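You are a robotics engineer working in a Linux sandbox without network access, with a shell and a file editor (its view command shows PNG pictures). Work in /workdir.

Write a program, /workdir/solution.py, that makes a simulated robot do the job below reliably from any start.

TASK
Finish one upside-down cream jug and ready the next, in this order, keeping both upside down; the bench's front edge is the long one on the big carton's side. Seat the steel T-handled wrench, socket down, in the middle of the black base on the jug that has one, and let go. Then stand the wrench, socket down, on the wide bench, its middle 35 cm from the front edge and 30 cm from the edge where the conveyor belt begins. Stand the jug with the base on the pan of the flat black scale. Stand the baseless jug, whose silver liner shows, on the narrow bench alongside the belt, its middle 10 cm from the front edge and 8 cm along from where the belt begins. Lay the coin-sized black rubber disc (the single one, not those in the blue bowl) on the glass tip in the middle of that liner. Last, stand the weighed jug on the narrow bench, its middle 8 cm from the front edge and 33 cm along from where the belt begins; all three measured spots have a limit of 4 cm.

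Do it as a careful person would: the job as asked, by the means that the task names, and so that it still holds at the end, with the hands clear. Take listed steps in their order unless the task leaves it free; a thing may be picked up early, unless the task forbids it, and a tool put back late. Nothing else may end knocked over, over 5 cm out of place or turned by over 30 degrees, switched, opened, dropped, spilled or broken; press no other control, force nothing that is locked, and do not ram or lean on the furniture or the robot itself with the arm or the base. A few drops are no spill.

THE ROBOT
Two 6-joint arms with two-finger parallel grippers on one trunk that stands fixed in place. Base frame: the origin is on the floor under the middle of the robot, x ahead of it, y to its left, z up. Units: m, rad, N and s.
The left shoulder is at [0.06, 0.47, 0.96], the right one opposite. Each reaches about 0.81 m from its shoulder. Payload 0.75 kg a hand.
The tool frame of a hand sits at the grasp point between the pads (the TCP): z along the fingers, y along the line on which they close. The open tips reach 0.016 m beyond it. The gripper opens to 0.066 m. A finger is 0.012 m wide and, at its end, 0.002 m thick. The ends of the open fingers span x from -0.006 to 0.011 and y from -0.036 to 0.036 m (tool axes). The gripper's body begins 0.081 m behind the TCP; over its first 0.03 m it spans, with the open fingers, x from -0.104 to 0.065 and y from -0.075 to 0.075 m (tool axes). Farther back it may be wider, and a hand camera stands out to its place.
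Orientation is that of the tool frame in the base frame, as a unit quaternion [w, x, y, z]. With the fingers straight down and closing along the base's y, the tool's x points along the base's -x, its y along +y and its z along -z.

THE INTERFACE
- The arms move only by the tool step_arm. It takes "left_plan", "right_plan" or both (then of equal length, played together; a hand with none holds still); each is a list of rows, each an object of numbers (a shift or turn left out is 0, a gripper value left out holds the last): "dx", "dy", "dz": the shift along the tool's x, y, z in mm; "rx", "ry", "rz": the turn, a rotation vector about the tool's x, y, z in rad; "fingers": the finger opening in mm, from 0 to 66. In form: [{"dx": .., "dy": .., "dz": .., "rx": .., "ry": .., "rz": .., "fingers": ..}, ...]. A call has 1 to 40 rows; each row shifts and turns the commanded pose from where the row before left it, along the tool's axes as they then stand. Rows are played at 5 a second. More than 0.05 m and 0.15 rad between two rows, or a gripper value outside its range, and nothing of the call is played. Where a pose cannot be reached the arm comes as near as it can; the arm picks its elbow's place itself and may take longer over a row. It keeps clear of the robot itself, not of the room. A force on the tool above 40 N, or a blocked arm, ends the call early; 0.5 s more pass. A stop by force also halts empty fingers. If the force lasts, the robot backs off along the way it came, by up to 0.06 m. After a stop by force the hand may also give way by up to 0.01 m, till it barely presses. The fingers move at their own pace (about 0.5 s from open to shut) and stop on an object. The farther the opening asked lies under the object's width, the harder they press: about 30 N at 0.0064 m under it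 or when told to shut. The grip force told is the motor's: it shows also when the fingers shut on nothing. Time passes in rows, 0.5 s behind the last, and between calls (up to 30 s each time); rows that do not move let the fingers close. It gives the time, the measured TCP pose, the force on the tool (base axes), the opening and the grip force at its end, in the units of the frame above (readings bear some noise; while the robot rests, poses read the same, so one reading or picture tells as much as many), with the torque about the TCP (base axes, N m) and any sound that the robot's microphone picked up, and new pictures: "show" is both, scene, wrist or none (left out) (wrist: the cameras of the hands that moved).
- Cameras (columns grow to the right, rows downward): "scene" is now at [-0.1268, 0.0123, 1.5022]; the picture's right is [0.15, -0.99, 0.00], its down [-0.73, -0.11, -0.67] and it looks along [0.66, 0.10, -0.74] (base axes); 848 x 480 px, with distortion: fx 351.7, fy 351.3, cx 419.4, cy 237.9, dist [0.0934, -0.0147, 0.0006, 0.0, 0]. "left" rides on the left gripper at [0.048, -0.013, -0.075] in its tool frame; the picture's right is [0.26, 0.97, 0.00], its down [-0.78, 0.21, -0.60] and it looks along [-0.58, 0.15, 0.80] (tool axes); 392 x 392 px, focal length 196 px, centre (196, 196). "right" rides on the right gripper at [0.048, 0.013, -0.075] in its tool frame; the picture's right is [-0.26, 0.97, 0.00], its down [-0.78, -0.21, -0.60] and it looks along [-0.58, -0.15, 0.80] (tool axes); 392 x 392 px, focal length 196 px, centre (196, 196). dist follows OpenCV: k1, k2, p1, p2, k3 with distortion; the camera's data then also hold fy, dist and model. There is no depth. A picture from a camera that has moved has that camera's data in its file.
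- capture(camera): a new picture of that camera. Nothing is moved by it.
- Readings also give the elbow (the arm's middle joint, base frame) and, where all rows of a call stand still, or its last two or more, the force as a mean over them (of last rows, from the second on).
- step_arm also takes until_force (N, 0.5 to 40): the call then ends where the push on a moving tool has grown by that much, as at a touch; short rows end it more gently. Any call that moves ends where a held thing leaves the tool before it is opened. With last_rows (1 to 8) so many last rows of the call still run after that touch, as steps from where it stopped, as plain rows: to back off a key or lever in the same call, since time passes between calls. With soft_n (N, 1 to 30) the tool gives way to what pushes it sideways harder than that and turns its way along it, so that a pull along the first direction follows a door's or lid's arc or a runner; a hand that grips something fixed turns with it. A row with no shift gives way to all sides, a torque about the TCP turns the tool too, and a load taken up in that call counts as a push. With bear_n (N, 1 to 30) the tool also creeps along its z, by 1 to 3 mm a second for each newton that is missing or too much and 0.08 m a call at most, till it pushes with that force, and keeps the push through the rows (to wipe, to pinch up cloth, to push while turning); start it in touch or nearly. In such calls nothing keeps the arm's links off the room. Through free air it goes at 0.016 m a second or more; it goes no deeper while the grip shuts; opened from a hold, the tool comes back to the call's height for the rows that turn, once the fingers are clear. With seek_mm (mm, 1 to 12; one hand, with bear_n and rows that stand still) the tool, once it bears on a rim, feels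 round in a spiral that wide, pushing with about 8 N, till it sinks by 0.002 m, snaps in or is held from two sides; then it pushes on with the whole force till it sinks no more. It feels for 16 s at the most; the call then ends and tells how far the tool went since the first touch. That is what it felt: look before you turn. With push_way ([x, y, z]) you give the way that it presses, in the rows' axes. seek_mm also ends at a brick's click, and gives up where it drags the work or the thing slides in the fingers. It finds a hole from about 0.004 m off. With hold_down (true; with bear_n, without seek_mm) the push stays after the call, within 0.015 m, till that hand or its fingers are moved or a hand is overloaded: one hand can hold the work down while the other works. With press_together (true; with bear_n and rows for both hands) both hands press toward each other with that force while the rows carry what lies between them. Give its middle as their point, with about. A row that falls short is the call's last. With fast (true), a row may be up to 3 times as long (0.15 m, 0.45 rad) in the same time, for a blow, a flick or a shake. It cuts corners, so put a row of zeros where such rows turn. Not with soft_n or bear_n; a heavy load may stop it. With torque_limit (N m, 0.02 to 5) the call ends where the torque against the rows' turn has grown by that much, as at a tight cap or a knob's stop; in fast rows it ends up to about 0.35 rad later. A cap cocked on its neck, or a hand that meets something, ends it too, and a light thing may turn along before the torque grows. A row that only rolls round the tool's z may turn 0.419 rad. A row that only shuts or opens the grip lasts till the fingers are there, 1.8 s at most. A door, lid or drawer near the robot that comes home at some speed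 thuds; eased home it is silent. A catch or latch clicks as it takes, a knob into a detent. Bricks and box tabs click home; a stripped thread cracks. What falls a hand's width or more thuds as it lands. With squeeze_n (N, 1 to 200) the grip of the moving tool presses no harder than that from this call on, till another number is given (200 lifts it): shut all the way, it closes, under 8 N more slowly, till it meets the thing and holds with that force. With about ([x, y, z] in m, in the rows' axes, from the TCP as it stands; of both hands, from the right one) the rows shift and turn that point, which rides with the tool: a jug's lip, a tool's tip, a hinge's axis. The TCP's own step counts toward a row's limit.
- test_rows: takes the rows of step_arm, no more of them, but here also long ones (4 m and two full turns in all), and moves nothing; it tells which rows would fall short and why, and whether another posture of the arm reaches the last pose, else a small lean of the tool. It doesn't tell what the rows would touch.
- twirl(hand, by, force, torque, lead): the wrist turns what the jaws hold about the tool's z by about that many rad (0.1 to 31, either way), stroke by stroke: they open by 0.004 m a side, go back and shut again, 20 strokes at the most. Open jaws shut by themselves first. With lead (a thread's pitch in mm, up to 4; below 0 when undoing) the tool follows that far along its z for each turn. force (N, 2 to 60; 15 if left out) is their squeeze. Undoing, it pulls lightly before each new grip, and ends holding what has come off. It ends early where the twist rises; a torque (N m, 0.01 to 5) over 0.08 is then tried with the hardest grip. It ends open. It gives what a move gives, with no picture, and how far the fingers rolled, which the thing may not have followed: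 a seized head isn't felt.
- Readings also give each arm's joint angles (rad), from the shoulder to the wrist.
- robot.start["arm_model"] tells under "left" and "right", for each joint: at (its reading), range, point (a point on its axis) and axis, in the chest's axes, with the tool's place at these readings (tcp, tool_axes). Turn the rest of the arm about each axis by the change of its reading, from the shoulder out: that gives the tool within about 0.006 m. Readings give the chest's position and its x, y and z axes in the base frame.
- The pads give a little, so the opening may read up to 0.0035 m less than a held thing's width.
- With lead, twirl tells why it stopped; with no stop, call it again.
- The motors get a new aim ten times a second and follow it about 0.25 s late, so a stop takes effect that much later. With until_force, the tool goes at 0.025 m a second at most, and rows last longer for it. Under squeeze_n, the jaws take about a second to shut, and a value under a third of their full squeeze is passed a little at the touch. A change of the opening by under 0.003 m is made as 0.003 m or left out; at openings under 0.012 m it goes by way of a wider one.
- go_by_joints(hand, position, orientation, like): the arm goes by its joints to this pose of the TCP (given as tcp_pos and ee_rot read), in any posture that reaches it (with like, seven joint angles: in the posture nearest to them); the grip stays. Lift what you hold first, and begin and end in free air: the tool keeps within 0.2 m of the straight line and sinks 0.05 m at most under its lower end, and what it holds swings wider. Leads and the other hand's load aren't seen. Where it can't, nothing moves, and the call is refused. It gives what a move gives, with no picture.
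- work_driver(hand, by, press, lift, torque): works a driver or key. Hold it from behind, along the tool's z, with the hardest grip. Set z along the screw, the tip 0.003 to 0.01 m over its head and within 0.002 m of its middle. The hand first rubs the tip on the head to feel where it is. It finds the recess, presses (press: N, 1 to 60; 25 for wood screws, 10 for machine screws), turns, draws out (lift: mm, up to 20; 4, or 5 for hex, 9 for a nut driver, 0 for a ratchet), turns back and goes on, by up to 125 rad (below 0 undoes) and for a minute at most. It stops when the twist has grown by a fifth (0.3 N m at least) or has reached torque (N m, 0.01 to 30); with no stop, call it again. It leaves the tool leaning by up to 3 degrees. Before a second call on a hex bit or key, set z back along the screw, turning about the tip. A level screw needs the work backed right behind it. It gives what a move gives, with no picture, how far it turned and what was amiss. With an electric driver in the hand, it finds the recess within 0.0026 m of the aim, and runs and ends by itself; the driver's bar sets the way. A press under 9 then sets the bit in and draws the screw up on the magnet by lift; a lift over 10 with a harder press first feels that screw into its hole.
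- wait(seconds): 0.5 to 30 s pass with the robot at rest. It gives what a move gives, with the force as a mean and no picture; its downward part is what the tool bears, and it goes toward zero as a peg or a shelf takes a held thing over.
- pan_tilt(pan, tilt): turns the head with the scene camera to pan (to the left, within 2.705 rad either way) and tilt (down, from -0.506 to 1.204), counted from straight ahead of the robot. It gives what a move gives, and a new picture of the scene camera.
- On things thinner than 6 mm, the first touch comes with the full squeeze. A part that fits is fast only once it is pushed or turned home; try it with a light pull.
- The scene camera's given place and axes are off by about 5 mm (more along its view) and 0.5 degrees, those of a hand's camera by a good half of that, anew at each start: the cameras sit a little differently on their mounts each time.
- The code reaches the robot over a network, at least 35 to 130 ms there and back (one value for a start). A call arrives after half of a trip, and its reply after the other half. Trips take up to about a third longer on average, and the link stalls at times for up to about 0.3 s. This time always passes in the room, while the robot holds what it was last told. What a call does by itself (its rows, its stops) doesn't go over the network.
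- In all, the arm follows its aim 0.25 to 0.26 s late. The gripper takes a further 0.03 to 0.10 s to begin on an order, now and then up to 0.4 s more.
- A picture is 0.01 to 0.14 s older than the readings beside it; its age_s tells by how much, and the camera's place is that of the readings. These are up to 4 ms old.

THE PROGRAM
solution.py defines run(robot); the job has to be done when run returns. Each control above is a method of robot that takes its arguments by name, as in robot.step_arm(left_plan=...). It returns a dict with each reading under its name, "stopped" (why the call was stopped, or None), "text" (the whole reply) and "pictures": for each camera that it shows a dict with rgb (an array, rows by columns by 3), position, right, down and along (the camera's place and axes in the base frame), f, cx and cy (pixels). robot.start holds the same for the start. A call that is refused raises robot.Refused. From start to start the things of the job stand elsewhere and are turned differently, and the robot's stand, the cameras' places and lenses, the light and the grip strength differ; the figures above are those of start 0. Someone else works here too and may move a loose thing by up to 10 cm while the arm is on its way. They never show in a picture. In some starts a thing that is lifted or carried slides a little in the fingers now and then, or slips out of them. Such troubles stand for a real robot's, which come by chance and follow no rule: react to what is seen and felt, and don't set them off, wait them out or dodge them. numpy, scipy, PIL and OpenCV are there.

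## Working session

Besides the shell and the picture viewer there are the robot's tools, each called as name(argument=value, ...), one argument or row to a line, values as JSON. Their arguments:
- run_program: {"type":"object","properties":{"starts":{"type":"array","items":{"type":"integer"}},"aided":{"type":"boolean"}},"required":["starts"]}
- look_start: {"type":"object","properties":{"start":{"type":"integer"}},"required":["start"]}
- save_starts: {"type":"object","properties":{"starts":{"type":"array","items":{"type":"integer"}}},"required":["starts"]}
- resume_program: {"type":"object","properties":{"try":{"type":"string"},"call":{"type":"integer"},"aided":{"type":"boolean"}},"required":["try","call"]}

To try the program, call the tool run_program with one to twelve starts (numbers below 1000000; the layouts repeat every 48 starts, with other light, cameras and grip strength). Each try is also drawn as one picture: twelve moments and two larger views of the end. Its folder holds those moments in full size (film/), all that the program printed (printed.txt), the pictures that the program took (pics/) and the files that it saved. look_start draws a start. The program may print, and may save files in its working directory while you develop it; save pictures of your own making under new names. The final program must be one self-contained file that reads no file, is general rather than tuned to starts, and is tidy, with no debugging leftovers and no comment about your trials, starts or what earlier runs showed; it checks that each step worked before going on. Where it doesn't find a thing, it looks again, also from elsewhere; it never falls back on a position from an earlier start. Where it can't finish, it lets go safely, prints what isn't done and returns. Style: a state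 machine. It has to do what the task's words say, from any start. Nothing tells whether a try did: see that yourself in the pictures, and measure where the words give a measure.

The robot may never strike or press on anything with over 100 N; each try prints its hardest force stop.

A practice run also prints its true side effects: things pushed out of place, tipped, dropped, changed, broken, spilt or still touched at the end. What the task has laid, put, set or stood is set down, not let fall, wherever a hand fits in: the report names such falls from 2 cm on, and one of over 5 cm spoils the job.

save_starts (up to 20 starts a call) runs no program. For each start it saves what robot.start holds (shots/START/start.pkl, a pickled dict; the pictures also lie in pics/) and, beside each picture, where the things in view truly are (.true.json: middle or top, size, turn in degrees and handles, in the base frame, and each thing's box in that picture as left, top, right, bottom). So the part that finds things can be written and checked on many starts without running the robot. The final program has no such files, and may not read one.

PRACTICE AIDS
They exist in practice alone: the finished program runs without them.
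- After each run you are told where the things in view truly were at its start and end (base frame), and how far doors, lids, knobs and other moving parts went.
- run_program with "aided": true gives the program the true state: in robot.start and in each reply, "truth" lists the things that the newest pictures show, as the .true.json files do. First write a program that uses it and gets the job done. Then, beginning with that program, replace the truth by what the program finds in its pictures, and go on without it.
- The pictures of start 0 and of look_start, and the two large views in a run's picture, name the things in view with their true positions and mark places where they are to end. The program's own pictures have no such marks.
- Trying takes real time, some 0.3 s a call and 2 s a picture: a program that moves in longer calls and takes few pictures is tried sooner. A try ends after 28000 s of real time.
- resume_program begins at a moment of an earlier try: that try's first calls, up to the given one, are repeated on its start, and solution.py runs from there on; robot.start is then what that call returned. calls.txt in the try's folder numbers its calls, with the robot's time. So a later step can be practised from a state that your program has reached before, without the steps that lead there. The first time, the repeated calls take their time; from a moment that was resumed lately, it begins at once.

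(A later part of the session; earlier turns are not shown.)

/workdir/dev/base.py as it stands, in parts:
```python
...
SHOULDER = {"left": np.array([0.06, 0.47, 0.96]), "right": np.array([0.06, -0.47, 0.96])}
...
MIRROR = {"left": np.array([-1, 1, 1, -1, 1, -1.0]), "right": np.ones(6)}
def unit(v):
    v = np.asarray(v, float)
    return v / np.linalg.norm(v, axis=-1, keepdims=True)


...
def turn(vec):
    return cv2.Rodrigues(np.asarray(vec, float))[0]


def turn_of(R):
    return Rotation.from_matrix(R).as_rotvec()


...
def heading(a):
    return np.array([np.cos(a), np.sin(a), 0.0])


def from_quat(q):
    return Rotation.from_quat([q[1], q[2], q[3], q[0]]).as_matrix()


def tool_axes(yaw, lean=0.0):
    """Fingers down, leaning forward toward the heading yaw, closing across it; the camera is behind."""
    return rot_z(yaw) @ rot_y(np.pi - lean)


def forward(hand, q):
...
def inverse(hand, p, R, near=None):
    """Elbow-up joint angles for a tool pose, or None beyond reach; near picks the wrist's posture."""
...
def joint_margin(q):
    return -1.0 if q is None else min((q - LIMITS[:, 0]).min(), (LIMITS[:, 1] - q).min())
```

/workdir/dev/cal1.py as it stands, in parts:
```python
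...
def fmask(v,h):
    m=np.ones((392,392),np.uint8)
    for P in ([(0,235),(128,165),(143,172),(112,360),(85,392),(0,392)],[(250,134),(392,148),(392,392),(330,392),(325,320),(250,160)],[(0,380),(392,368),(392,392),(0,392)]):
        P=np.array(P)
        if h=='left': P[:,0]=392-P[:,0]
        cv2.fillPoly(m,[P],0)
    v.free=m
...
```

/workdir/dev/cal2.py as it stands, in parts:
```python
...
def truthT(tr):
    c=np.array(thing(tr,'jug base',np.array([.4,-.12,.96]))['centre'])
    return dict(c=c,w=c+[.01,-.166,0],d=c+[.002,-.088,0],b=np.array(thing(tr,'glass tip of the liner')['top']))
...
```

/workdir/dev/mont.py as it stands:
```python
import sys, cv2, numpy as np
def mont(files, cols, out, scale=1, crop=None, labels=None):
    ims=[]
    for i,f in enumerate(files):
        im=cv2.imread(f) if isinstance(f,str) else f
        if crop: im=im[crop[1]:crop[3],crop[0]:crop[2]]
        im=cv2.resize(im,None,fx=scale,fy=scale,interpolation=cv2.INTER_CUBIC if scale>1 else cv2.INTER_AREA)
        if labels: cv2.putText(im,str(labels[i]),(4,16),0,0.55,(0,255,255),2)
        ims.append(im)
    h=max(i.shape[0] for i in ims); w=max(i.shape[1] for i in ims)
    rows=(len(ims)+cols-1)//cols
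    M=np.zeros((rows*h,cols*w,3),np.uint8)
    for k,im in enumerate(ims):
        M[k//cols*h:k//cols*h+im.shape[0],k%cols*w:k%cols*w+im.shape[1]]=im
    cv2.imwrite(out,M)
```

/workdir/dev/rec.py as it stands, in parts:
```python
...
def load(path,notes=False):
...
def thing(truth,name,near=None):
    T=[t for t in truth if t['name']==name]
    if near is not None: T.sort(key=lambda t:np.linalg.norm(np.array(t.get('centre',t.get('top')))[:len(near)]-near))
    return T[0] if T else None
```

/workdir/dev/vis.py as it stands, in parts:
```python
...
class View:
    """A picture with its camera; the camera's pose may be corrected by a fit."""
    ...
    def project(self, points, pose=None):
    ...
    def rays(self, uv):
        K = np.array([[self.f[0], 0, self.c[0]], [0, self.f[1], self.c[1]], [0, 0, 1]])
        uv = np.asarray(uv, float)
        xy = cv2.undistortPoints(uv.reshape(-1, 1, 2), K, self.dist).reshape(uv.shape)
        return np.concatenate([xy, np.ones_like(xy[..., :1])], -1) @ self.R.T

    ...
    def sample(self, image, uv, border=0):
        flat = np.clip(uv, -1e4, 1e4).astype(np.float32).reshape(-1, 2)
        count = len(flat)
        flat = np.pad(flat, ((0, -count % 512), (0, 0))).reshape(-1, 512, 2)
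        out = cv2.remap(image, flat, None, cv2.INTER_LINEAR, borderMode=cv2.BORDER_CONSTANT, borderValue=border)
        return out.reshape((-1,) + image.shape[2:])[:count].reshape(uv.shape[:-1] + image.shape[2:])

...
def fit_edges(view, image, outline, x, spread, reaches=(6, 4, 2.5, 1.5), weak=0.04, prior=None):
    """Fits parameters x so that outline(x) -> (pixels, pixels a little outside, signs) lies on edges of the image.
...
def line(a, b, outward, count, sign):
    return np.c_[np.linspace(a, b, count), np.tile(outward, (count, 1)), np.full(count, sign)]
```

run_program(
  starts=[1,2,5],
)

```text
start 1: the program ran to its end; ended at 221 s after 91 calls; force stops 0; side effects: none; picture: runs/006_start1/film.png
truly, at the start (base frame, m): socket wrench middle [0.388, -0.238, 0.756], turned -136.0 degrees; jug base middle [0.378, -0.072, 0.96], turned 78.0 degrees; end bench top [0.73, 0.85, 0.72], turned -90.0 degrees; based vacuum jug middle [0.383, -0.048, 0.841], turned 78.0 degrees; baseless vacuum jug middle [0.474, 0.179, 0.841], turned 9.0 degrees; rubber tip guard middle [0.38, -0.16, 0.724], turned -90.0 degrees; glass tip of the liner top [0.449, 0.175, 0.943], turned -110.0 degrees; jug lid middle [0.379, -0.069, 0.729], turned to 0.0 degrees (shut 0.0, open 70.0); jug base middle [0.459, -0.4, 0.896], turned -52.0 degrees; jug base middle [0.461, -0.4, 0.878], turned 80.0 degrees; jug base middle [0.461, -0.4, 0.86], turned -171.0 degrees
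truly, at the end (base frame, m): socket wrench middle [0.388, -0.238, 0.756], turned -136.0 degrees; jug base middle [0.378, -0.072, 0.96], turned 78.0 degrees; end bench top [0.73, 0.85, 0.72], turned -90.0 degrees; based vacuum jug middle [0.383, -0.048, 0.841], turned 78.0 degrees; kitchen scale pan top [0.55, -0.132, 0.738], turned 0.0 degrees; baseless vacuum jug middle [0.474, 0.179, 0.841], turned 9.0 degrees; rubber tip guard middle [0.38, -0.16, 0.724], turned -90.0 degrees; glass tip of the liner top [0.449, 0.175, 0.943], turned -110.0 degrees; jug base middle [0.459, -0.4, 0.896], turned -52.0 degrees; jug base middle [0.461, -0.4, 0.878], turned 80.0 degrees; jug base middle [0.461, -0.4, 0.86], turned -171.0 degrees; jug base middle [0.46, -0.4, 0.842], turned 35.0 degrees; jug base middle [0.461, -0.4, 0.824], turned 156.0 degrees; jug base middle [0.376, -0.521, 0.77], turned 108.0 degrees; jug base middle [0.46, -0.4, 0.806], turned 62.0 degrees; jug base middle [0.384, -0.82, 0.914], turned 148.0 degrees
truly, parts that move: jug lid turns from 0 (shut) to 70 (open) degrees: 0 at the start, 0 to 0 on the way, 0 at the end; kitchen scale tare button slides from 0 (shut) to 2 (open) mm: -0 at the start, -0 to -0 on the way, -0 at the end

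start 2: the program ran to its end; ended at 221 s after 91 calls; force stops 0; side effects: none; picture: runs/006_start2/film.png
truly, at the start (base frame, m): socket wrench middle [0.438, -0.288, 0.756], turned -136.0 degrees; jug base middle [0.428, -0.122, 0.96], turned 78.0 degrees; end bench top [0.78, 0.8, 0.72], turned -90.0 degrees; based vacuum jug middle [0.433, -0.098, 0.841], turned 78.0 degrees; baseless vacuum jug middle [0.56, 0.133, 0.841], turned -1.0 degrees; rubber tip guard middle [0.43, -0.21, 0.724], turned -90.0 degrees; glass tip of the liner top [0.535, 0.134, 0.943], turned -121.0 degrees; jug base middle [0.509, -0.45, 0.896], turned -52.0 degrees; jug base middle [0.511, -0.45, 0.878], turned 80.0 degrees
truly, at the end (base frame, m): socket wrench middle [0.438, -0.288, 0.756], turned -136.0 degrees; jug base middle [0.428, -0.122, 0.96], turned 78.0 degrees; end bench top [0.78, 0.8, 0.72], turned -90.0 degrees; based vacuum jug middle [0.433, -0.098, 0.841], turned 78.0 degrees; baseless vacuum jug middle [0.56, 0.133, 0.841], turned -1.0 degrees; rubber tip guard middle [0.43, -0.21, 0.724], turned -90.0 degrees; glass tip of the liner top [0.535, 0.134, 0.943], turned -121.0 degrees; jug base middle [0.509, -0.45, 0.896], turned -52.0 degrees; jug base middle [0.511, -0.45, 0.878], turned 80.0 degrees; jug base middle [0.51, -0.45, 0.86], turned -171.0 degrees; jug base middle [0.509, -0.45, 0.842], turned 35.0 degrees; jug base middle [0.511, -0.45, 0.824], turned 156.0 degrees; jug base middle [0.426, -0.572, 0.77], turned 108.0 degrees; jug base middle [0.51, -0.45, 0.806], turned 62.0 degrees; jug base middle [0.426, -0.572, 0.752], turned 62.0 degrees; jug base middle [0.51, -0.45, 0.788], turned -36.0 degrees
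truly, parts that move: jug lid turns from 0 (shut) to 70 (open) degrees: 0 at the start, 0 to 0 on the way, 0 at the end

start 5: the program ran to its end; ended at 216 s after 91 calls; force stops 0; side effects: none; picture: runs/006_start5/film.png
truly, at the start (base frame, m): socket wrench middle [0.338, -0.288, 0.756], turned -136.0 degrees; jug base middle [0.328, -0.122, 0.96], turned 78.0 degrees; based vacuum jug middle [0.333, -0.098, 0.841], turned 78.0 degrees; kitchen scale pan top [0.5, -0.182, 0.738], turned 0.0 degrees; baseless vacuum jug middle [0.411, 0.114, 0.841], turned 178.0 degrees; rubber tip guard middle [0.33, -0.21, 0.724], turned -90.0 degrees; glass tip of the liner top [0.436, 0.113, 0.943], turned 58.0 degrees; jug base middle [0.409, -0.45, 0.896], turned -52.0 degrees; jug base middle [0.411, -0.45, 0.878], turned 80.0 degrees; jug base middle [0.41, -0.45, 0.86], turned -171.0 degrees; jug base middle [0.409, -0.45, 0.842], turned 35.0 degrees; jug base middle [0.411, -0.45, 0.824], turned 156.0 degrees; jug lid middle [0.329, -0.119, 0.729], turned to 0.0 degrees (shut 0.0, open 70.0); jug base middle [0.41, -0.45, 0.806], turned 62.0 degrees; jug lid middle [0.433, 0.113, 0.729], turned to 0.0 degrees (shut 0.0, open 70.0); jug base middle [0.41, -0.45, 0.788], turned -36.0 degrees
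truly, at the end (base frame, m): socket wrench middle [0.338, -0.288, 0.756], turned -136.0 degrees; jug base middle [0.328, -0.122, 0.96], turned 78.0 degrees; end bench top [0.68, 0.8, 0.72], turned -90.0 degrees; based vacuum jug middle [0.333, -0.098, 0.841], turned 78.0 degrees; kitchen scale pan top [0.5, -0.182, 0.738], turned 0.0 degrees; baseless vacuum jug middle [0.411, 0.114, 0.841], turned 178.0 degrees; rubber tip guard middle [0.33, -0.21, 0.724], turned -90.0 degrees; glass tip of the liner top [0.436, 0.113, 0.943], turned 58.0 degrees; jug base middle [0.409, -0.45, 0.896], turned -52.0 degrees; jug base middle [0.411, -0.45, 0.878], turned 80.0 degrees; jug base middle [0.41, -0.45, 0.86], turned -171.0 degrees; jug base middle [0.409, -0.45, 0.842], turned 35.0 degrees; jug base middle [0.411, -0.45, 0.824], turned 156.0 degrees; jug base middle [0.41, -0.45, 0.806], turned 62.0 degrees; jug base middle [0.326, -0.572, 0.77], turned 108.0 degrees; jug base middle [0.41, -0.45, 0.788], turned -36.0 degrees
truly, parts that move: jug lid turns from 0 (shut) to 70 (open) degrees: 0 at the start, 0 to 0 on the way, 0 at the end; jug lid turns from 0 (shut) to 70 (open) degrees: 0 at the start, 0 to 0 on the way, 0 at the end; jug lid turns from 0 (shut) to 70 (open) degrees: 0 at the start, 0 to 0 on the way, 0 at the end
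```

```bash
cd /workdir; cat > dev/fr.py <<'E'
import sys; sys.path.insert(0,'dev')
from base import *; from rec import *
from mont import mont
np.set_printoptions(linewidth=200,suppress=True)
f=lambda v:' '.join(f'{x*1000:4.0f}' for x in v)
for run in ('006_start1','006_start2','006_start5'):
    N=[k for n,k,r in load('runs/'+run,True) if n=='note']
    for i in range(0,len(N),4):
        n=N[i:i+4]; h=n[0]['h']; e=np.array([(k['qm']-k['qc'])*MIRROR[h] for k in n]); 
        p,R,el,w=forward(h,n[1]['qc']); r=lambda x:np.hypot(*(x-SHOULDER[h])[:2])
        c=e.mean(0); half=-np.mean([(k['qm']-k['qc'])*k['dir'] for k in n],0)
        if run!='006_start2' or h=='right': print(h[0],f([r(el),r(w),r(p)]),'| c',f(c),'| half',f(half))
L=load('runs/006_start1'); ims=[]
for n,k,r in L:
    if n=='step_arm' and r['pictures']:
        for h,c in r['pictures'].items():
            if h=='right': ims.append(np.uint8(255*(c['rgb'][...,::-1]/255.)**.6)); print(r[h+'_gripper_width'],end=' ')
mont([ims[0],ims[2],ims[5]],3,'view/a.png',scale=1.5)
E
python3 dev/fr.py
```

```text
r   73  220  220 | c  -27   -1    7   18   -1  -24 | half   -2   11    8    4    4   -3
r   45  345  345 | c   -8   -1    8   10   -3   -9 | half    2   13    7    4    3   -1
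r  129  428  448 | c   -6    6    4   12   -0   -6 | half    2   16    5    3    8   -1
r  170  466  544 | c   -5    7    5   11    1   -4 | half    1   19    5    6    6   -1
r  147  447  604 | c   -6    7    8   18    3  -10 | half    2   19    6    5    6   -2
r   37  257  425 | c   -8   -2    7   38    4  -27 | half    1   16    9    7    7   -5
r    2  294  294 | c   -5   -2    4   10    0   -5 | half   -0   14    7    6    5    1
l   73  220  220 | c   26   -1    8  -18   -2   25 | half   -2   10    6    3    6    0
l   45  345  345 | c   10    0    3  -11   -0    8 | half    1   16    7    4    5    0
l  129  428  448 | c    5    5    3   -8   -0    7 | half    3   18    6    3    6    1
l  170  466  544 | c    4    8    2  -10    3    5 | half   -0   19    3    8    6   -1
l  147  447  604 | c    5    9    3  -18    3   10 | half    2   22    6    6    4   -0
l   37  257  425 | c    8   -1    6  -35    2   29 | half    2   15    8   -6    3    9
l    2  294  294 | c    4   -4    4   -8   -1    7 | half    2   13    5    3    7    3
r   73  220  220 | c  -17    1    5   14   -2  -16 | half   -3   13    9    6    6   -4
r   45  345  345 | c   -4    3    4    7   -3   -2 | half    1   14    7    4    5    0
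r  129  428  448 | c    0   10   -1    4    1   -2 | half    2   18    7    3    5   -1
r  170  466  544 | c   -1   11    0    5    3   -2 | half    2   16   -0    5   10   -1
r  147  447  604 | c   -2   11    1   11    6   -4 | half    2   19    4    6    5    1
r   37  257  425 | c   -2    1    5   18    0  -11 | half   -2   14    9   10    4   -9
r    2  294  294 | c   -2    1    3    6   -2   -4 | half    1   15   10    5    2    1
r   73  220  220 | c  -17   -1    5   11   -1  -13 | half   -2    9    8    5    6   -2
r   45  345  345 | c   -4    3    1    6    2   -5 | half    2   10    6    4    6   -0
r  129  428  448 | c   -2   11   -4    6    7   -3 | half    2   16    7    6    4   -0
r  170  466  544 | c   -2   12   -0    6    4   -3 | half    2   18    9    4    3    2
r  147  447  604 | c   -2   11    3    9    5   -4 | half    2   20   10    4    3   -1
r   37  257  425 | c   -3    1    3   14    5   -8 | half    1   11    8    8    4   -6
r    2  294  294 | c   -0   -0    3    4    1    1 | half    4    9    6    3    8    5
l   73  220  220 | c   30   -1    8  -20   -2   26 | half   -0   11    7    4    5   -0
l   45  345  345 | c   10   -0    6  -10   -2    9 | half   -1   14    8    5    4    1
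l  129  428  448 | c    8    6    2  -14    2    8 | half   -1   16    3    5    8   -2
l  170  466  544 | c    4    8    1  -12    2    1 | half    1   19    3    5    6   -0
l  147  447  604 | c    7    8    6  -21    3    9 | half   -0   21    7    6    6   -4
l   37  257  425 | c   10   -4    9  -41    1   31 | half   -1   14    6    8    6   -6
l    2  294  294 | c    8   -4    5  -13    1   10 | half    1   13    6    5    5    1
0.0659 0.0499 0.035 0.02 0.008 0.0 0.0658 
```

View /workdir/view/a.png

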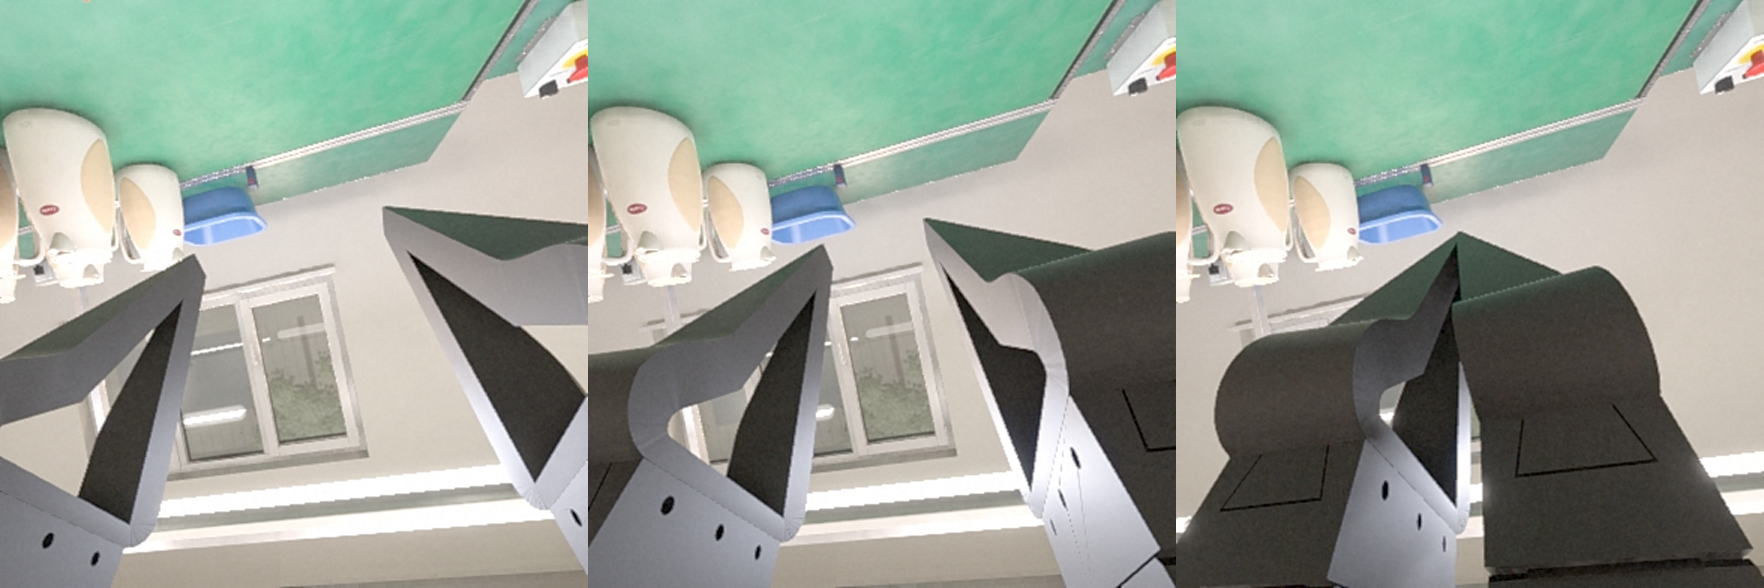

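```bash
cd /workdir; cat > dev/fing.py <<'E'
import sys; sys.path.insert(0,'dev')
from vis import *; from rec import *; import pickle
from mont import mont
from scipy.optimize import least_squares
np.set_printoptions(linewidth=200,suppress=True,precision=1)
def toolview(r,h):
    v=View(r['pictures'][h]); p=np.array(r[h+'_tcp_pos']); R=from_quat(r[h+'_ee_rot'])
    v.p=R.T@(v.p-p); v.R=R.T@v.R; return v
L=load('runs/006_start1'); P=[r for n,k,r in L if n=='step_arm' and 'right' in r['pictures']]
v=toolview(P[0],'right')
ps=[];Rs=[]
for i in range(30):
    d=pickle.load(open(f'shots/{i}/start.pkl','rb')); w=toolview(d,'right'); ps.append(w.p); Rs.append(w.R)
print(np.mean(ps,0)*1000,np.std(ps,0)*1000); print(np.round(np.mean(Rs,0).T,4).tolist(), d['pictures']['right']['f'])
def tri(a,b,va=v,vb=v,sh=0):
    da=unit(va.rays(np.array(a)/1.5)); db=unit(vb.rays(np.array(b)/1.5)); pb=vb.p.copy()
    m=np.array([1,-1,1]); 
    if sh==0: db=db*m; pb=pb*m
    else: pb=pb+[0,sh,0]
    t=np.linalg.lstsq(np.c_[da,-db],pb-va.p,rcond=None)[0]
    return (va.p+da*t[0]+pb+db*t[1])/2*1000, np.linalg.norm(va.p+da*t[0]-pb-db*t[1])*1000
for n,a,b in [('tipA',(383,207),(195,255)),('tipB',(384,228),(205,272)),('root',(525,495),(155,520)),('holeapex',(408,250),(183,300)),('holecorner',(537,487),(130,523)),('kink',(503,260),(65,345)),('kink2',(517,325),(77,402))]:
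    print(n,*tri(a,b))
v2=toolview(P[2],'right'); v3=toolview(P[5],'right')
for n,a,b in [('elbowtop',(1015-588,272),(668-588,342)),('elbowlow',(1070-588,395),(648-588,455))]: print(n,*tri(a,b,v2,v2))
for n,a,b in [('outer elbow',(1600-1176,267),(1252-1176,338)),('outer low',(1660-1176,395),(1232-1176,455)),('root out',(1750-1176,550),(1176-1176+5,540))]: print(n,*tri(a,b,v3,v3))
E
python3 dev/fing.py
```

```text
[ 48.2  12.9 -73.4] [0.3 0.3 0.2]
[[-0.2561, 0.9667, -0.0001], [-0.7757, -0.2056, -0.5967], [-0.5768, -0.1527, 0.8025]] 195.6
tipA [12.7 29.5  8.4] 0.5639927566230782
tipB [ 5.8 29.3  8.9] 0.6487142368871958
root [-19.6  36.9 -52.3] 1.5208072795989303
holeapex [ 6.6 31.5 -7. ] 0.1086620421452723
holecorner [-10.8  36.  -54.6] 0.37661869477237836
kink [ 22.7  34.4 -39.2] 0.8360624045016865
kink2 [ 14.9  34.6 -44.5] 0.14350926493105362
elbowtop [ 28.5  22.2 -46.5] 0.240395440770331
elbowlow [ 21.   23.5 -57.4] 0.019389328846049568
outer elbow [ 29.7  21.5 -47.1] 0.24151919283294596
outer low [ 21.7  23.2 -57.7] 0.031824947490114636
root out [ 21.6  23.  -67.1] 3.15122903889124
```

```bash
cd /workdir; cat > dev/fing2.py <<'E'
import sys; sys.path.insert(0,'dev')
from vis import *; from rec import *; import pickle, viz
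from mont import mont
from scipy.optimize import least_squares
import scipy.sparse as sp
np.set_printoptions(linewidth=200,suppress=True,precision=1)
RN=np.array([[-0.2561, 0.9667, 0], [-0.7757, -0.2056, -0.5967], [-0.5768, -0.1527, 0.8025]]).T
def toolview(r,h):
    v=View(r['pictures'][h]); p=np.array(r[h+'_tcp_pos']); R=from_quat(r[h+'_ee_rot'])
    v.p=R.T@(v.p-p); v.R=R.T@v.R; v.w=r[h+'_gripper_width']; v.h=h
    return v
# points (x, y beyond half opening, z) in mm
d0=np.array([0.7,0,18.8, -27.7,8.3,-49.8,  8.4,1,18.2, 20,22,-20])
def model(d,w):
    P=d.reshape(-1,3)/1000; M=[]
    for s in (1,-1):
        m=np.array([1,s,1]); o=np.array([0,w/2,0]); Q=(P+o)*m
        M+=[line(Q[0]+(Q[1]-Q[0])*.04,Q[0]+(Q[1]-Q[0])*.85,np.array([-.3,-1,0])*m,24,1),line(Q[2]+(Q[3]-Q[2])*.06,Q[2]+(Q[3]-Q[2])*.8,np.array([1,.3,.5])*m,16,1)]
    return np.vstack(M)
def nrm(v,M,P):
    uv=v.project(M[:,:3],P); t=np.gradient(uv,axis=0)
    for i in np.cumsum([24,16,24]): t[i-1]=t[i-2]; t[i]=t[i+1]
    n=unit(t[:,::-1]*[1,-1]); o=v.project(M[:,:3]+1e-4*M[:,3:6],P)-uv
    return uv,n*np.sign((n*o).sum(1))[:,None]
def pose(v,x): return v.p+x[:3],turn(x[3:6])@v.R
SP=np.array([.003]*3+[.005]*3)
def fit(v,d,x0,reaches):
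    M=model(d,v.w); im=v.log.mean(2)
    def outl(x):
        uv,n=nrm(v,M,pose(v,x)); return uv,uv+n,M[:,6]
    if x0 is None:
        g=cv2.GaussianBlur(im,(0,0),1.5); best=-1e9
        for dx in np.arange(-8,9,1.5):
         for dy in np.arange(-8,9,1.5):
          for dz in np.arange(-9,10,3):
            x=np.array([dx,dy,dz,0,0,0])/1000; uv=v.project(M[:,:3],pose(v,x))
            if best==-1e9: n=nrm(v,M,pose(v,x*0))[1]
            sc=np.minimum(v.sample(g,uv+2.5*n)-v.sample(g,uv-2.5*n),.6).sum()
            if sc>best: best,x0=sc,x
    x,sh,n=fit_edges(v,im,outl,x0,SP,reaches=reaches,prior=np.zeros(6),weak=.08)
    return x,sh,outl
G=[]
for run in ('006_start1','006_start2','006_start5'):
    L=load('runs/'+run)
    for h in ('left','right'):
        P=[r for n,k,r in L if n=='step_arm' and h in r['pictures']]; G.append([[toolview(r,h) for r in P[:3]],None])
for i in range(6,30):
    r=pickle.load(open(f'shots/{i}/start.pkl','rb'))
    for h in ('left','right'): G.append([[toolview(r,h)],None])
d=d0.copy()
for it in range(5):
    obs=[]
    for gi,g in enumerate(G):
        if it==2: g[1]=None
        for v in g[0]:
            x,sh,outl=fit(v,d,g[1],(12,8,8) if it==0 else (6,4) if it<3 else (3,2))
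            if v is g[0][0]: g[1]=x; g.append(sh)
            uv,o,_=outl(x); l=fit_edges.last; obs.append((gi,v,l['found'],o-uv,l['trust']*(sh>(.6 if it>1 else .0))))
    def res(z):
        out=[(z[:12]-d0)/10]
        for gi,v,f,n,t in obs: out.append(((v.project(model(z[:12],v.w)[:,:3],pose(v,z[12+6*gi:][:6]/1000))-f)*n).sum(1)*t)
        return np.concatenate(out+[z[12:]/1000/np.tile(SP,len(G))])
    z=np.concatenate([d]+[g[1]*1000 for g in G]); S=sp.lil_matrix((len(res(z)),len(z))); S[:,:12]=1; r=12
    for gi,*_ in obs: S[r:r+80,12+6*gi:18+6*gi]=1; r+=80
    for k in range(6*len(G)): S[r+k,12+k]=1
    s=least_squares(res,z,loss='soft_l1',f_scale=.7,jac_sparsity=S,max_nfev=30); d=s.x[:12]
    for i,g in enumerate(G): g[1]=s.x[12+6*i:][:6]/1000
    X=np.array([g[1] for g in G])*1000
    print(d,'mean',X.mean(0),'sd',X.std(0),np.median([g[-1] for g in G]).round(2),np.sort([g[-1] for g in G])[:6].round(2).tolist())
for h in (0,1): print('hand',h,X[h::2].mean(0),np.mean([g[0][0].p for g in G[h::2]],0)*1000)
ims=[]
for g in (G[1],G[8],G[11]):
    v=g[0][0]; x,sh,outl=fit(v,d,g[1],(2,)); im=viz.up(dict(rgb=v.rgb),1.5,.7)
    for u in outl(x)[0]: cv2.circle(im,tuple(np.int32((u+.5)*1.5)),1,(0,0,255),-1)
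    ims.append(im)
mont(ims,3,'view/a.png')
E
time python3 dev/fing2.py
```

```text
[ 38.6 -10.9 121.1  92.6 -25.7 241.1   6.8   1.   20.   16.1  24.  -26.2] mean [-0.   0.1  0.4  4.  -0.  -6.2] sd [2.5 1.6 3.8 5.8 4.7 9.3] 0.61 [0.42, 0.44, 0.46, 0.49, 0.5, 0.51]
[ -19.4    6.2    9.1  -54.    12.9 -106.8    5.1   -9.2   36.     4.1  -12.    39.8] mean [ 0.3  0.6 -0.1  0.2  0.  -0.4] sd [2.2 1.8 2.1 2.4 1.1 1.5] 0.33 [0.11, 0.12, 0.14, 0.15, 0.15, 0.2]
[  0.4  -0.7  20.4 -21.6   5.4 -48.4  20.6 -19.8  12.4  34.4  21.  -38.9] mean [ 0.2 -0.1  0.  -0.2 -0.2  1.5] sd [1.8 1.1 1.9 1.  2.  8.3] 0.44 [0.22, 0.22, 0.22, 0.26, 0.26, 0.28]
[ -0.6   0.1  19.2 -26.3   7.4 -50.3  17.    1.3  19.9  25.4  22.3 -18.6] mean [-0. -0. -0. -0. -0.  0.] sd [0.1 0.  0.  0.  0.  0. ] 0.39 [0.02, 0.08, 0.18, 0.25, 0.26, 0.26]
[ -0.    0.2  18.8 -24.5   6.6 -50.7  17.1   0.6  18.7  24.9  25.6 -17.8] mean [-0.   0.  -0.  -0.  -0.   0.2] sd [0.3 0.2 1.1 0.3 0.5 0.9] 0.38 [0.0, 0.02, 0.02, 0.08, 0.08, 0.09]
hand 0 [ 0.   0.  -0.2 -0.   0.   0.2] [ 48.3 -12.8 -74.9]
hand 1 [-0.1 -0.   0.1 -0.  -0.   0.3] [ 48.3  12.9 -73.5]
real	0m39.413s
user	0m39.197s
sys	0m0.252s
```

```bash
cd /workdir; python3 - <<'E'
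s=open('dev/fing2.py').read()
s=s.replace("""n=unit(t[:,::-1]*[1,-1]); o=v.project(M[:,:3]+1e-4*M[:,3:6],P)-uv
    return uv,n*np.sign((n*o).sum(1))[:,None]""","""n=unit(t[:,::-1]*[1,-1])
    return uv,n*np.repeat([-1,1,1,-1],[24,16,24,16])[:,None]""")
s=s.replace("out=[(z[:12]-d0)/10]","out=[(z[:12]-d0)/np.tile([10,10,.01],4)]")
a=s.index("    z=np.concatenate([d]"); b=s.index("    for i,g in enumerate(G): g[1]=s.x")
s=s[:a]+"""    z=np.concatenate([d]+[g[1]*1000 for g in G])
    for _ in range(4):
        r0=res(z); J=np.zeros((len(r0),len(z)))
        for k in range(12): e=np.zeros(len(z)); e[k]=1e-3; J[:,k]=(res(z+e)-r0)/1e-3
        own=np.concatenate([np.full(12,-1)]+[np.full(80,o[0]) for o in obs]+[np.repeat(np.arange(len(G)),6)])
        for k in range(6):
            e=np.zeros(len(z)); e[12+k::6]=1e-3; c=(res(z+e)-r0)/1e-3; m=own>=0; J[np.where(m)[0],12+6*own[m]+k]=c[m]
        w=1/(1+(r0/1.0)**2); w[:12]=1; w[-6*len(G):]=1
        z=z-np.linalg.solve(J.T@(J*w[:,None]),J.T@(w*r0))
    class s: x=z
    d=z[:12]
"""+s[b:]
open('dev/fing2.py','w').write(s)
E
time python3 dev/fing2.py
```

```text
[  0.4  -0.4  18.8 -24.1   6.3 -49.8   8.1  -3.3  18.2  15.4  11.7 -20. ] mean [ 0.  -0.5 -0.3  0.5 -0.  -3.5] sd [2.5 1.7 2.9 2.  1.9 3.1] 0.61 [0.42, 0.44, 0.46, 0.49, 0.5, 0.51]
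[ -0.3  -0.1  18.8 -24.4   6.3 -49.8   8.4  -2.1  18.2  16.1  14.7 -20. ] mean [ 0.  -0.4 -0.2  0.5 -0.  -1.8] sd [2.6 1.6 2.8 1.9 1.7 2.2] 0.74 [0.42, 0.45, 0.46, 0.5, 0.51, 0.51]
[  0.6  -0.4  18.8 -23.9   6.2 -49.8   8.   -2.4  18.2  15.6  14.9 -20. ] mean [ 0.  -0.6 -0.3  0.1 -0.  -1.7] sd [2.5 1.7 3.8 1.7 1.5 2.7] 0.79 [0.48, 0.49, 0.5, 0.5, 0.51, 0.56]
[  0.4  -0.4  18.8 -23.9   6.2 -49.8   7.9  -2.3  18.2  15.5  15.  -20. ] mean [ 0.  -0.6 -0.2  0.1 -0.  -1.5] sd [2.5 1.7 3.9 1.6 1.4 2.5] 0.78 [0.05, 0.1, 0.25, 0.26, 0.28, 0.29]
[  0.4  -0.4  18.8 -23.9   6.2 -49.8   7.9  -2.3  18.2  15.5  15.1 -20. ] mean [ 0.  -0.6 -0.2  0.1 -0.  -1.4] sd [2.5 1.6 3.9 1.6 1.4 2.5] 0.78 [0.02, 0.11, 0.25, 0.26, 0.28, 0.28]
hand 0 [ 0.3  0.  -2.4  0.  -0.2 -1.7] [ 48.3 -12.8 -74.9]
hand 1 [-0.3 -1.2  2.   0.2  0.1 -1.1] [ 48.3  12.9 -73.5]
real	0m17.325s
user	0m19.568s
sys	0m0.187s
```

View /workdir/view/a.png

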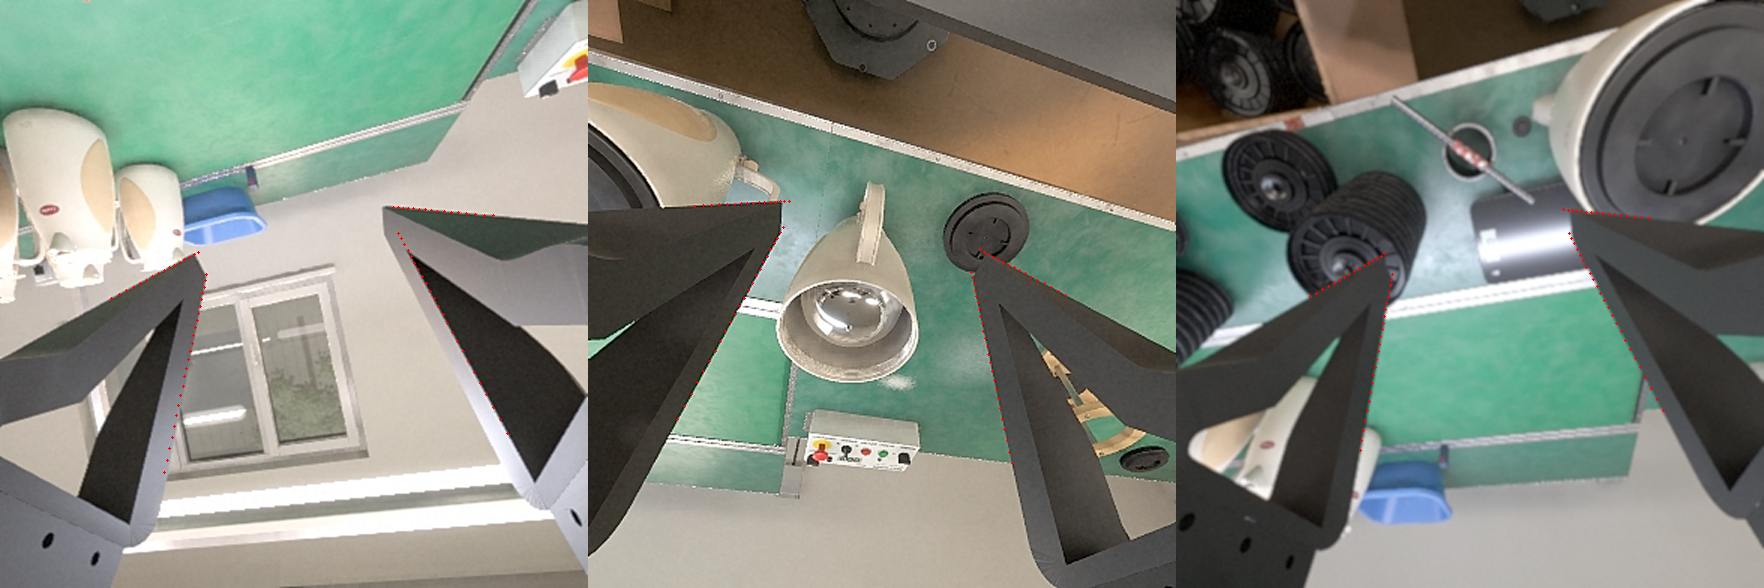

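```bash
cd /workdir; cat >> dev/base.py <<'E'


def jacobian(hand, q):
    p, R = forward(hand, q)[:2]
    moved = [forward(hand, q + 1e-5 * e) for e in np.eye(6)]
    return np.array([np.r_[m[0] - p, turn_of(m[1] @ R.T)] for m in moved]).T * 1e5
E
cat > dev/kp.py <<'E'
import sys; sys.path.insert(0,'dev')
from base import *; from rec import *
np.set_printoptions(linewidth=200,suppress=True,precision=2)
for run in ('005_start4','005_start7'):
    L=load('runs/'+run); h='right'
    r=L[0][2]; p=np.array(r[h+'_tcp_pos']); R=from_quat(r[h+'_ee_rot']); qc=inverse(h,p,R); E=[];T=[]
    for k,(n,a,r) in enumerate(L):
        if h+'_plan' not in a: continue
        for row in a[h+'_plan']:
            p=p+R@np.array([row.get(c,0) for c in ('dx','dy','dz')])/1000; R=R@turn([row.get(c,0) for c in ('rx','ry','rz')])
        qc=inverse(h,p,R,qc); qm=np.delete(r[h+'_joint angles'],2)
        if k>4: E.append(qm-qc); T.append(jacobian(h,qm).T@np.r_[r[h+'_wrist_force'],r[h+'_ft_torque']])
    E=np.array(E);T=np.array(T)
    for j in range(6):
        a,b=np.polyfit(E[:,j],T[:,j],1); print(j,'kp %.1f zero at %.1f mrad, res %.3f, range %.2f %.2f'%(a,-b/a*1000,np.std(T[:,j]-a*E[:,j]-b),T[:,j].min(),T[:,j].max()))
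E
python3 dev/kp.py
```

```text
0 kp 58.8 zero at -2.3 mrad, res 0.300, range -0.67 0.79
1 kp -55.5 zero at 9.3 mrad, res 1.502, range -2.32 2.69
2 kp 452.7 zero at -6.2 mrad, res 2.264, range -6.37 6.26
3 kp 14.3 zero at -0.1 mrad, res 0.154, range -0.33 0.40
4 kp -468.9 zero at 5.0 mrad, res 1.837, range -4.77 4.27
5 kp 6.1 zero at -0.0 mrad, res 0.026, range -0.07 0.08
0 kp 78.3 zero at 1.4 mrad, res 0.264, range -0.69 0.71
1 kp -50.9 zero at 4.9 mrad, res 1.442, range -2.67 3.09
2 kp 430.1 zero at -6.3 mrad, res 1.897, range -5.93 6.05
3 kp -6.1 zero at -3.0 mrad, res 0.134, range -0.32 0.26
4 kp -381.9 zero at 8.1 mrad, res 1.535, range -3.91 3.53
5 kp 6.3 zero at -1.6 mrad, res 0.023, range -0.07 0.08
```

```bash
cd /workdir; python3 - <<'E'
s=open('dev/kp.py').read()
s=s.replace("T.append(jacobian(h,qm).T@np.r_[r[h+'_wrist_force'],r[h+'_ft_torque']])","F=np.array(r[h+'_wrist_force']); J=jacobian(h,qm); pp,RR,_,w=forward(h,qm); T.append(np.r_[(J.T@np.r_[F,np.cross(w-pp,F)])[:3],(J.T@np.r_[0,0,0,r[h+'_ft_torque']])[3:]])")
exec(s)
E
```

```text
0 kp 67.9 zero at -2.3 mrad, res 0.304, range -0.70 0.76
1 kp 128.5 zero at 8.2 mrad, res 0.468, range -2.66 4.11
2 kp 167.1 zero at -6.1 mrad, res 0.895, range -2.02 2.46
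3 kp 15.8 zero at 1.0 mrad, res 0.049, range -0.14 0.15
4 kp 42.4 zero at 4.1 mrad, res 0.195, range -0.34 0.35
5 kp 6.1 zero at -0.0 mrad, res 0.026, range -0.07 0.08
0 kp 79.5 zero at 1.3 mrad, res 0.259, range -0.72 0.70
1 kp 120.9 zero at 6.5 mrad, res 0.466, range -2.43 3.33
2 kp 198.7 zero at -5.5 mrad, res 0.826, range -2.37 2.77
3 kp 11.9 zero at -1.5 mrad, res 0.060, range -0.14 0.14
4 kp 52.2 zero at 5.7 mrad, res 0.206, range -0.41 0.43
5 kp 6.3 zero at -1.6 mrad, res 0.023, range -0.07 0.08
```

```bash
cd /workdir; cat > dev/arm.py <<'E'
from base import *


class Trouble(Exception):
    """A step did not work; the state machine looks again and retries."""


class Link:
    """The robot and its latest readings."""

    def __init__(self, robot):
        self.robot = robot
        self.now = dict(robot.start)

    def call(self, name, **arguments):
        reply = getattr(self.robot, name)(**arguments)
        self.now.update(reply)
        return reply


class Arm:
    """Moves one arm so that the read pose, not only the commanded one, follows a path.

    Each joint trails its command by a dead band of friction. The middle of the band is learnt from
    the readings, and the command leads the joint by half the band in the direction of travel."""

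    def __init__(self, link, hand):
        self.link, self.hand = link, hand
        self.aim = self.pose()
        self.middle = np.zeros(6)

    def read(self, name):
        return self.link.now[f"{self.hand}_{name}"]

    def pose(self):
        return np.array(self.read("tcp_pos"), float), from_quat(self.read("ee_rot"))

    def joints(self):
        return np.delete(np.array(self.read("joint angles"), float), 2)

    def width(self):
        return self.read("gripper_width")

    def lag(self):
        q = self.joints()
        commanded = inverse(self.hand, *self.aim, q)
        return self.middle.copy() if commanded is None else q - commanded

    def band(self, q):
        p, _, _, wrist = forward(self.hand, q)
        reach = np.hypot(*((p + wrist) / 2 - SHOULDER[self.hand])[:2])
        return np.array([0.003, 0.005 + 0.028 * reach, 0.008, 0.005, 0.005, 0.002])

    def send(self, poses, fingers=None, rest=0, **options):
        rows = []
        for p, R in poses:
            shift, spin = self.aim[1].T @ (p - self.aim[0]), turn_of(self.aim[1].T @ R)
            parts = int(max(np.linalg.norm(shift) / 0.045, np.linalg.norm(spin) / 0.14)) + 1
            for k in range(parts):
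                step = turn(spin * k / parts).T @ shift * 1000 / parts
                rows.append(dict(zip(("dx", "dy", "dz", "rx", "ry", "rz"), np.r_[step, spin / parts].tolist())))
            self.aim = (p, R)
        rows += [{"dx": 0.0} for _ in range(rest)]
        if fingers is not None:
            rows[0]["fingers"] = float(np.clip(fingers * 1000, 0, 66))
        for first in range(0, len(rows), 40):
            reply = self.link.call("step_arm", **{self.hand + "_plan": rows[first:first + 40]}, **options)
            if reply["stopped"]:
                self.aim, self.middle = self.pose(), np.zeros(6)
                raise Trouble(f"{self.hand} arm stopped: {reply['stopped']}")

    def follow(self, path, lead=1.0, **options):
        """Plays a list of joint angles, one a row."""
        before, lag = self.joints(), self.lag()
        q, way, poses = before, np.zeros(6), []
        for goal in path:
            moving = np.abs(goal - q) > 0.0015
            way = np.where(moving, np.sign(goal - q), way)
            q = np.where(moving, goal, q)
            lag = np.where(way == 0, lag, self.middle - way * self.band(goal) * lead)
            poses.append(forward(self.hand, goal - lag)[:2])
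        self.send(poses, **options)
        after, lag, band = self.joints(), self.lag(), self.band(path[-1])
        slid = (after - before) * way > 0.004
        self.middle = np.where(slid, lag + way * band, np.clip(self.middle, lag - band, lag + band))

    def plan(self, poses, speed=0.2, spin=0.8, start=None):
        """Joint angles along straight lines through the poses, eased in and out; None if out of reach."""
        q = self.joints() if start is None else start
        poses = [forward(self.hand, q)[:2]] + list(poses)
        legs = [(a[0], a[1], b[0] - a[0], turn_of(a[1].T @ b[1])) for a, b in zip(poses, poses[1:])]
        ends = np.cumsum([max(np.linalg.norm(d) / speed, np.linalg.norm(w) / spin, 1e-3) for _, _, d, w in legs])
        t = np.linspace(0, 1, int(ends[-1] * 7.5) + 3)[1:]
        path = []
        for s in np.interp(t * t * (3 - 2 * t) * ends[-1], np.r_[0, ends], np.arange(len(legs) + 1)):
            k = min(int(s), len(legs) - 1)
            p, R, d, w = legs[k]
            q = inverse(self.hand, p + d * (s - k), R @ turn(w * (s - k)), q)
            if joint_margin(q) < 0.01:
                return None
            path.append(q)
        return path

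    def move(self, *poses, speed=0.2, spin=0.8, lead=1.0, **options):
        path = self.plan(poses, speed, spin)
        if path is None:
            raise Trouble(f"{self.hand} arm cannot reach {np.round(poses[-1][0], 3)}")
        self.follow(path, lead, **options)

    def swing(self, q, pace=0.6, **options):
        """Goes by the joints, at about pace rad/s."""
        start = self.joints()
        t = np.linspace(0, 1, int(np.max(np.abs(q - start) * [1.5, 1.5, 1.2, 0.7, 0.8, 0.7]) / pace * 7.5) + 3)[1:]
        self.follow([start + (q - start) * s for s in t * t * (3 - 2 * t)], **options)

    def settle(self, p, R, within=0.0012, tries=6, speed=0.04):
        """Corrects until the read pose is there; tells whether it is."""
        for k in range(tries + 1):
            now = self.pose()
            if np.linalg.norm(now[0] - p) < within and np.linalg.norm(turn_of(now[1].T @ R)) < 10 * within:
                return True
            if k < tries:
                self.move((p, R), speed=speed, spin=8 * speed, lead=1.0 if k < 3 else 0.8)
        return False

    def grip(self, opening, force=200, rest=5):
        self.send([], fingers=opening, rest=rest, squeeze_n=force)
        return self.width()
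E
cat > dev/ex.py <<'E'
# helpers for experiments
import sys
from arm import *; from rec import *; from vis import *
np.set_printoptions(linewidth=200,suppress=True,precision=4)
class Ex:
    def __init__(s,robot):
        sys.stdout=open('out.txt','w',buffering=1)
        s.r=Rec(robot); s.link=Link(s.r); s.L=Arm(s.link,'left'); s.R=Arm(s.link,'right')
    def cap(s,c): return s.link.call('capture',camera=c)
    def say(s,a,tag=''):
        p,R=a.pose(); print(s.r.n,tag,a.hand[0],p,'F',a.read('wrist_force'),'T',a.read('ft_torque'),'w',a.width(),a.read('grip_force'),'lag',np.round(a.lag()*1000))
    def th(s,name,near=None): return thing(s.r.truth,name,None if near is None else np.array(near))
    def tell(s,*names):
        for n in names:
            t=s.th(n,[.45,-.15,.96]); print('    ',n,t and (t['centre'],t['yaw'],t['tilt'],t['foot_top_z']))
    def park(s):
        s.L.move((np.array([.28,.47,1.15]),tool_axes(0))); s.R.move((np.array([.28,-.55,1.15]),tool_axes(0)))
        s.link.call('pan_tilt',pan=0,tilt=0.8)
    def fingers(s):
        for a,y in ((s.L,.33),(s.R,-.3)):
            a.move((np.array([.4,y,1.1]),tool_axes(0.2*(y<0),0.1)),rest=2)
            for w in (.066,.045,.025):
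                a.grip(w); s.cap(a.hand)
            a.grip(.066)
        s.L.move((np.array([.28,.47,1.15]),tool_axes(0)))
    def truepose(s,a):
        """position error at the TCP and rotation error, from the known scene"""
        import cal2; from cal1 import fmask
        a.send([],rest=2); r=s.cap(a.hand); v=View(r['pictures'][a.hand]); fmask(v,a.hand)
        T=cal2.truthT(s.r.start['truth']); x,sh,_,_=cal2.fit(v,T,np.load('/workdir/dev/dims.npy'))
        p,R=a.pose(); dR=turn(x[3:]); dp=v.p+x[:3]+dR@(p-v.p)-p
        print('true-read',np.round(dp*1000,1),np.round(np.degrees(x[3:]),1),round(sh,2)); return dp,dR
E
cat > solution.py <<'E'
import sys; sys.path.insert(0,'/workdir/dev')
from ex import *
def run(robot):
    e=Ex(robot); e.park(); e.fingers(); a=e.R
    c=np.array(e.th('jug base',[.4,-.12,.96])['centre']); c[2]=.974
    az=np.arctan2(*(c-SHOULDER['right'])[1::-1])
    a.move((c+[0,0,.07],tool_axes(az,0.05))); dp,dR=e.truepose(a)
    R=dR.T@tool_axes(az-np.pi/2); g=c-heading(az)*.048-dp
    a.grip(.044); a.move((g+[0,0,.04],R)); e.say(a,a.settle(g+[0,0,.035],R)); e.cap('right')
    a.move((g+[0,0,.008],R),speed=.03); e.say(a,a.settle(g+[0,0,.008],R)); e.cap('right')
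    a.grip(0); e.cap('scene'); e.say(a); e.tell('jug base','based vacuum jug')
    for dz in (.015,.025,.035):
        a.move((g+[0,0,dz],R),speed=.03);a.move((g+[0,0,dz],R),speed=.03); e.cap('scene'); e.say(a); e.tell('jug base','based vacuum jug')
    e.cap('right')
    a.move((g+[0,0,.008],R),speed=.03); a.grip(.05); a.move((g+[0,0,.06],R)); e.cap('scene'); e.tell('jug base','based vacuum jug')
E
```

```text
(no output)
```

run_program(
  starts=[4],
  aided=true,
)

```text
start 4: the program ran to its end; ended at 71 s after 53 calls; force stops 0; side effects: none; picture: runs/007_start4/film.png
truly, at the start (base frame, m): socket wrench middle [0.388, -0.288, 0.756], turned -136.0 degrees; jug base middle [0.378, -0.122, 0.96], turned 78.0 degrees; based vacuum jug middle [0.383, -0.098, 0.841], turned 78.0 degrees; baseless vacuum jug middle [0.454, 0.11, 0.841], turned 180.0 degrees; rubber tip guard middle [0.38, -0.21, 0.724], turned -90.0 degrees; glass tip of the liner top [0.479, 0.11, 0.943], turned 60.0 degrees; jug base middle [0.459, -0.45, 0.896], turned -52.0 degrees; jug base middle [0.461, -0.45, 0.878], turned 80.0 degrees; jug base middle [0.461, -0.45, 0.86], turned -171.0 degrees; jug base middle [0.46, -0.45, 0.842], turned 35.0 degrees; jug lid middle [0.379, -0.119, 0.729], turned to 0.0 degrees (shut 0.0, open 70.0); jug base middle [0.461, -0.45, 0.824], turned 156.0 degrees; jug base middle [0.46, -0.45, 0.806], turned 62.0 degrees; jug lid middle [0.476, 0.11, 0.729], turned to 0.0 degrees (shut 0.0, open 70.0)
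truly, at the end (base frame, m): socket wrench middle [0.388, -0.288, 0.756], turned -136.0 degrees; jug base middle [0.373, -0.119, 0.96], turned 79.0 degrees; end bench top [0.73, 0.8, 0.72], turned -90.0 degrees; based vacuum jug middle [0.378, -0.095, 0.841], turned 79.0 degrees; baseless vacuum jug middle [0.454, 0.11, 0.841], turned 180.0 degrees; rubber tip guard middle [0.38, -0.21, 0.724], turned -90.0 degrees; glass tip of the liner top [0.479, 0.11, 0.943], turned 60.0 degrees; jug lid middle [0.373, -0.116, 0.729], turned to 0.0 degrees (shut 0.0, open 70.0); jug base middle [0.459, -0.45, 0.896], turned -52.0 degrees; jug base middle [0.461, -0.45, 0.878], turned 80.0 degrees; jug base middle [0.461, -0.45, 0.86], turned -171.0 degrees; jug base middle [0.46, -0.45, 0.842], turned 35.0 degrees; kitchen scale middle [0.55, -0.2, 0.729], turned 0.0 degrees; jug base middle [0.461, -0.45, 0.824], turned 156.0 degrees; jug base middle [0.46, -0.45, 0.806], turned 62.0 degrees; jug base middle [0.46, -0.45, 0.788], turned -36.0 degrees
truly, parts that move: jug lid turns from 0 (shut) to 70 (open) degrees: 0 at the start, 0 to 0 on the way, 0 at the end; jug lid turns from 0 (shut) to 70 (open) degrees: 0 at the start, 0 to 0 on the way, 0 at the end; jug lid turns from 0 (shut) to 70 (open) degrees: 0 at the start, 0 to 0 on the way, 0 at the end; kitchen scale tare button slides from 0 (shut) to 2 (open) mm: -0 at the start, -0 to -0 on the way, -0 at the end
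```

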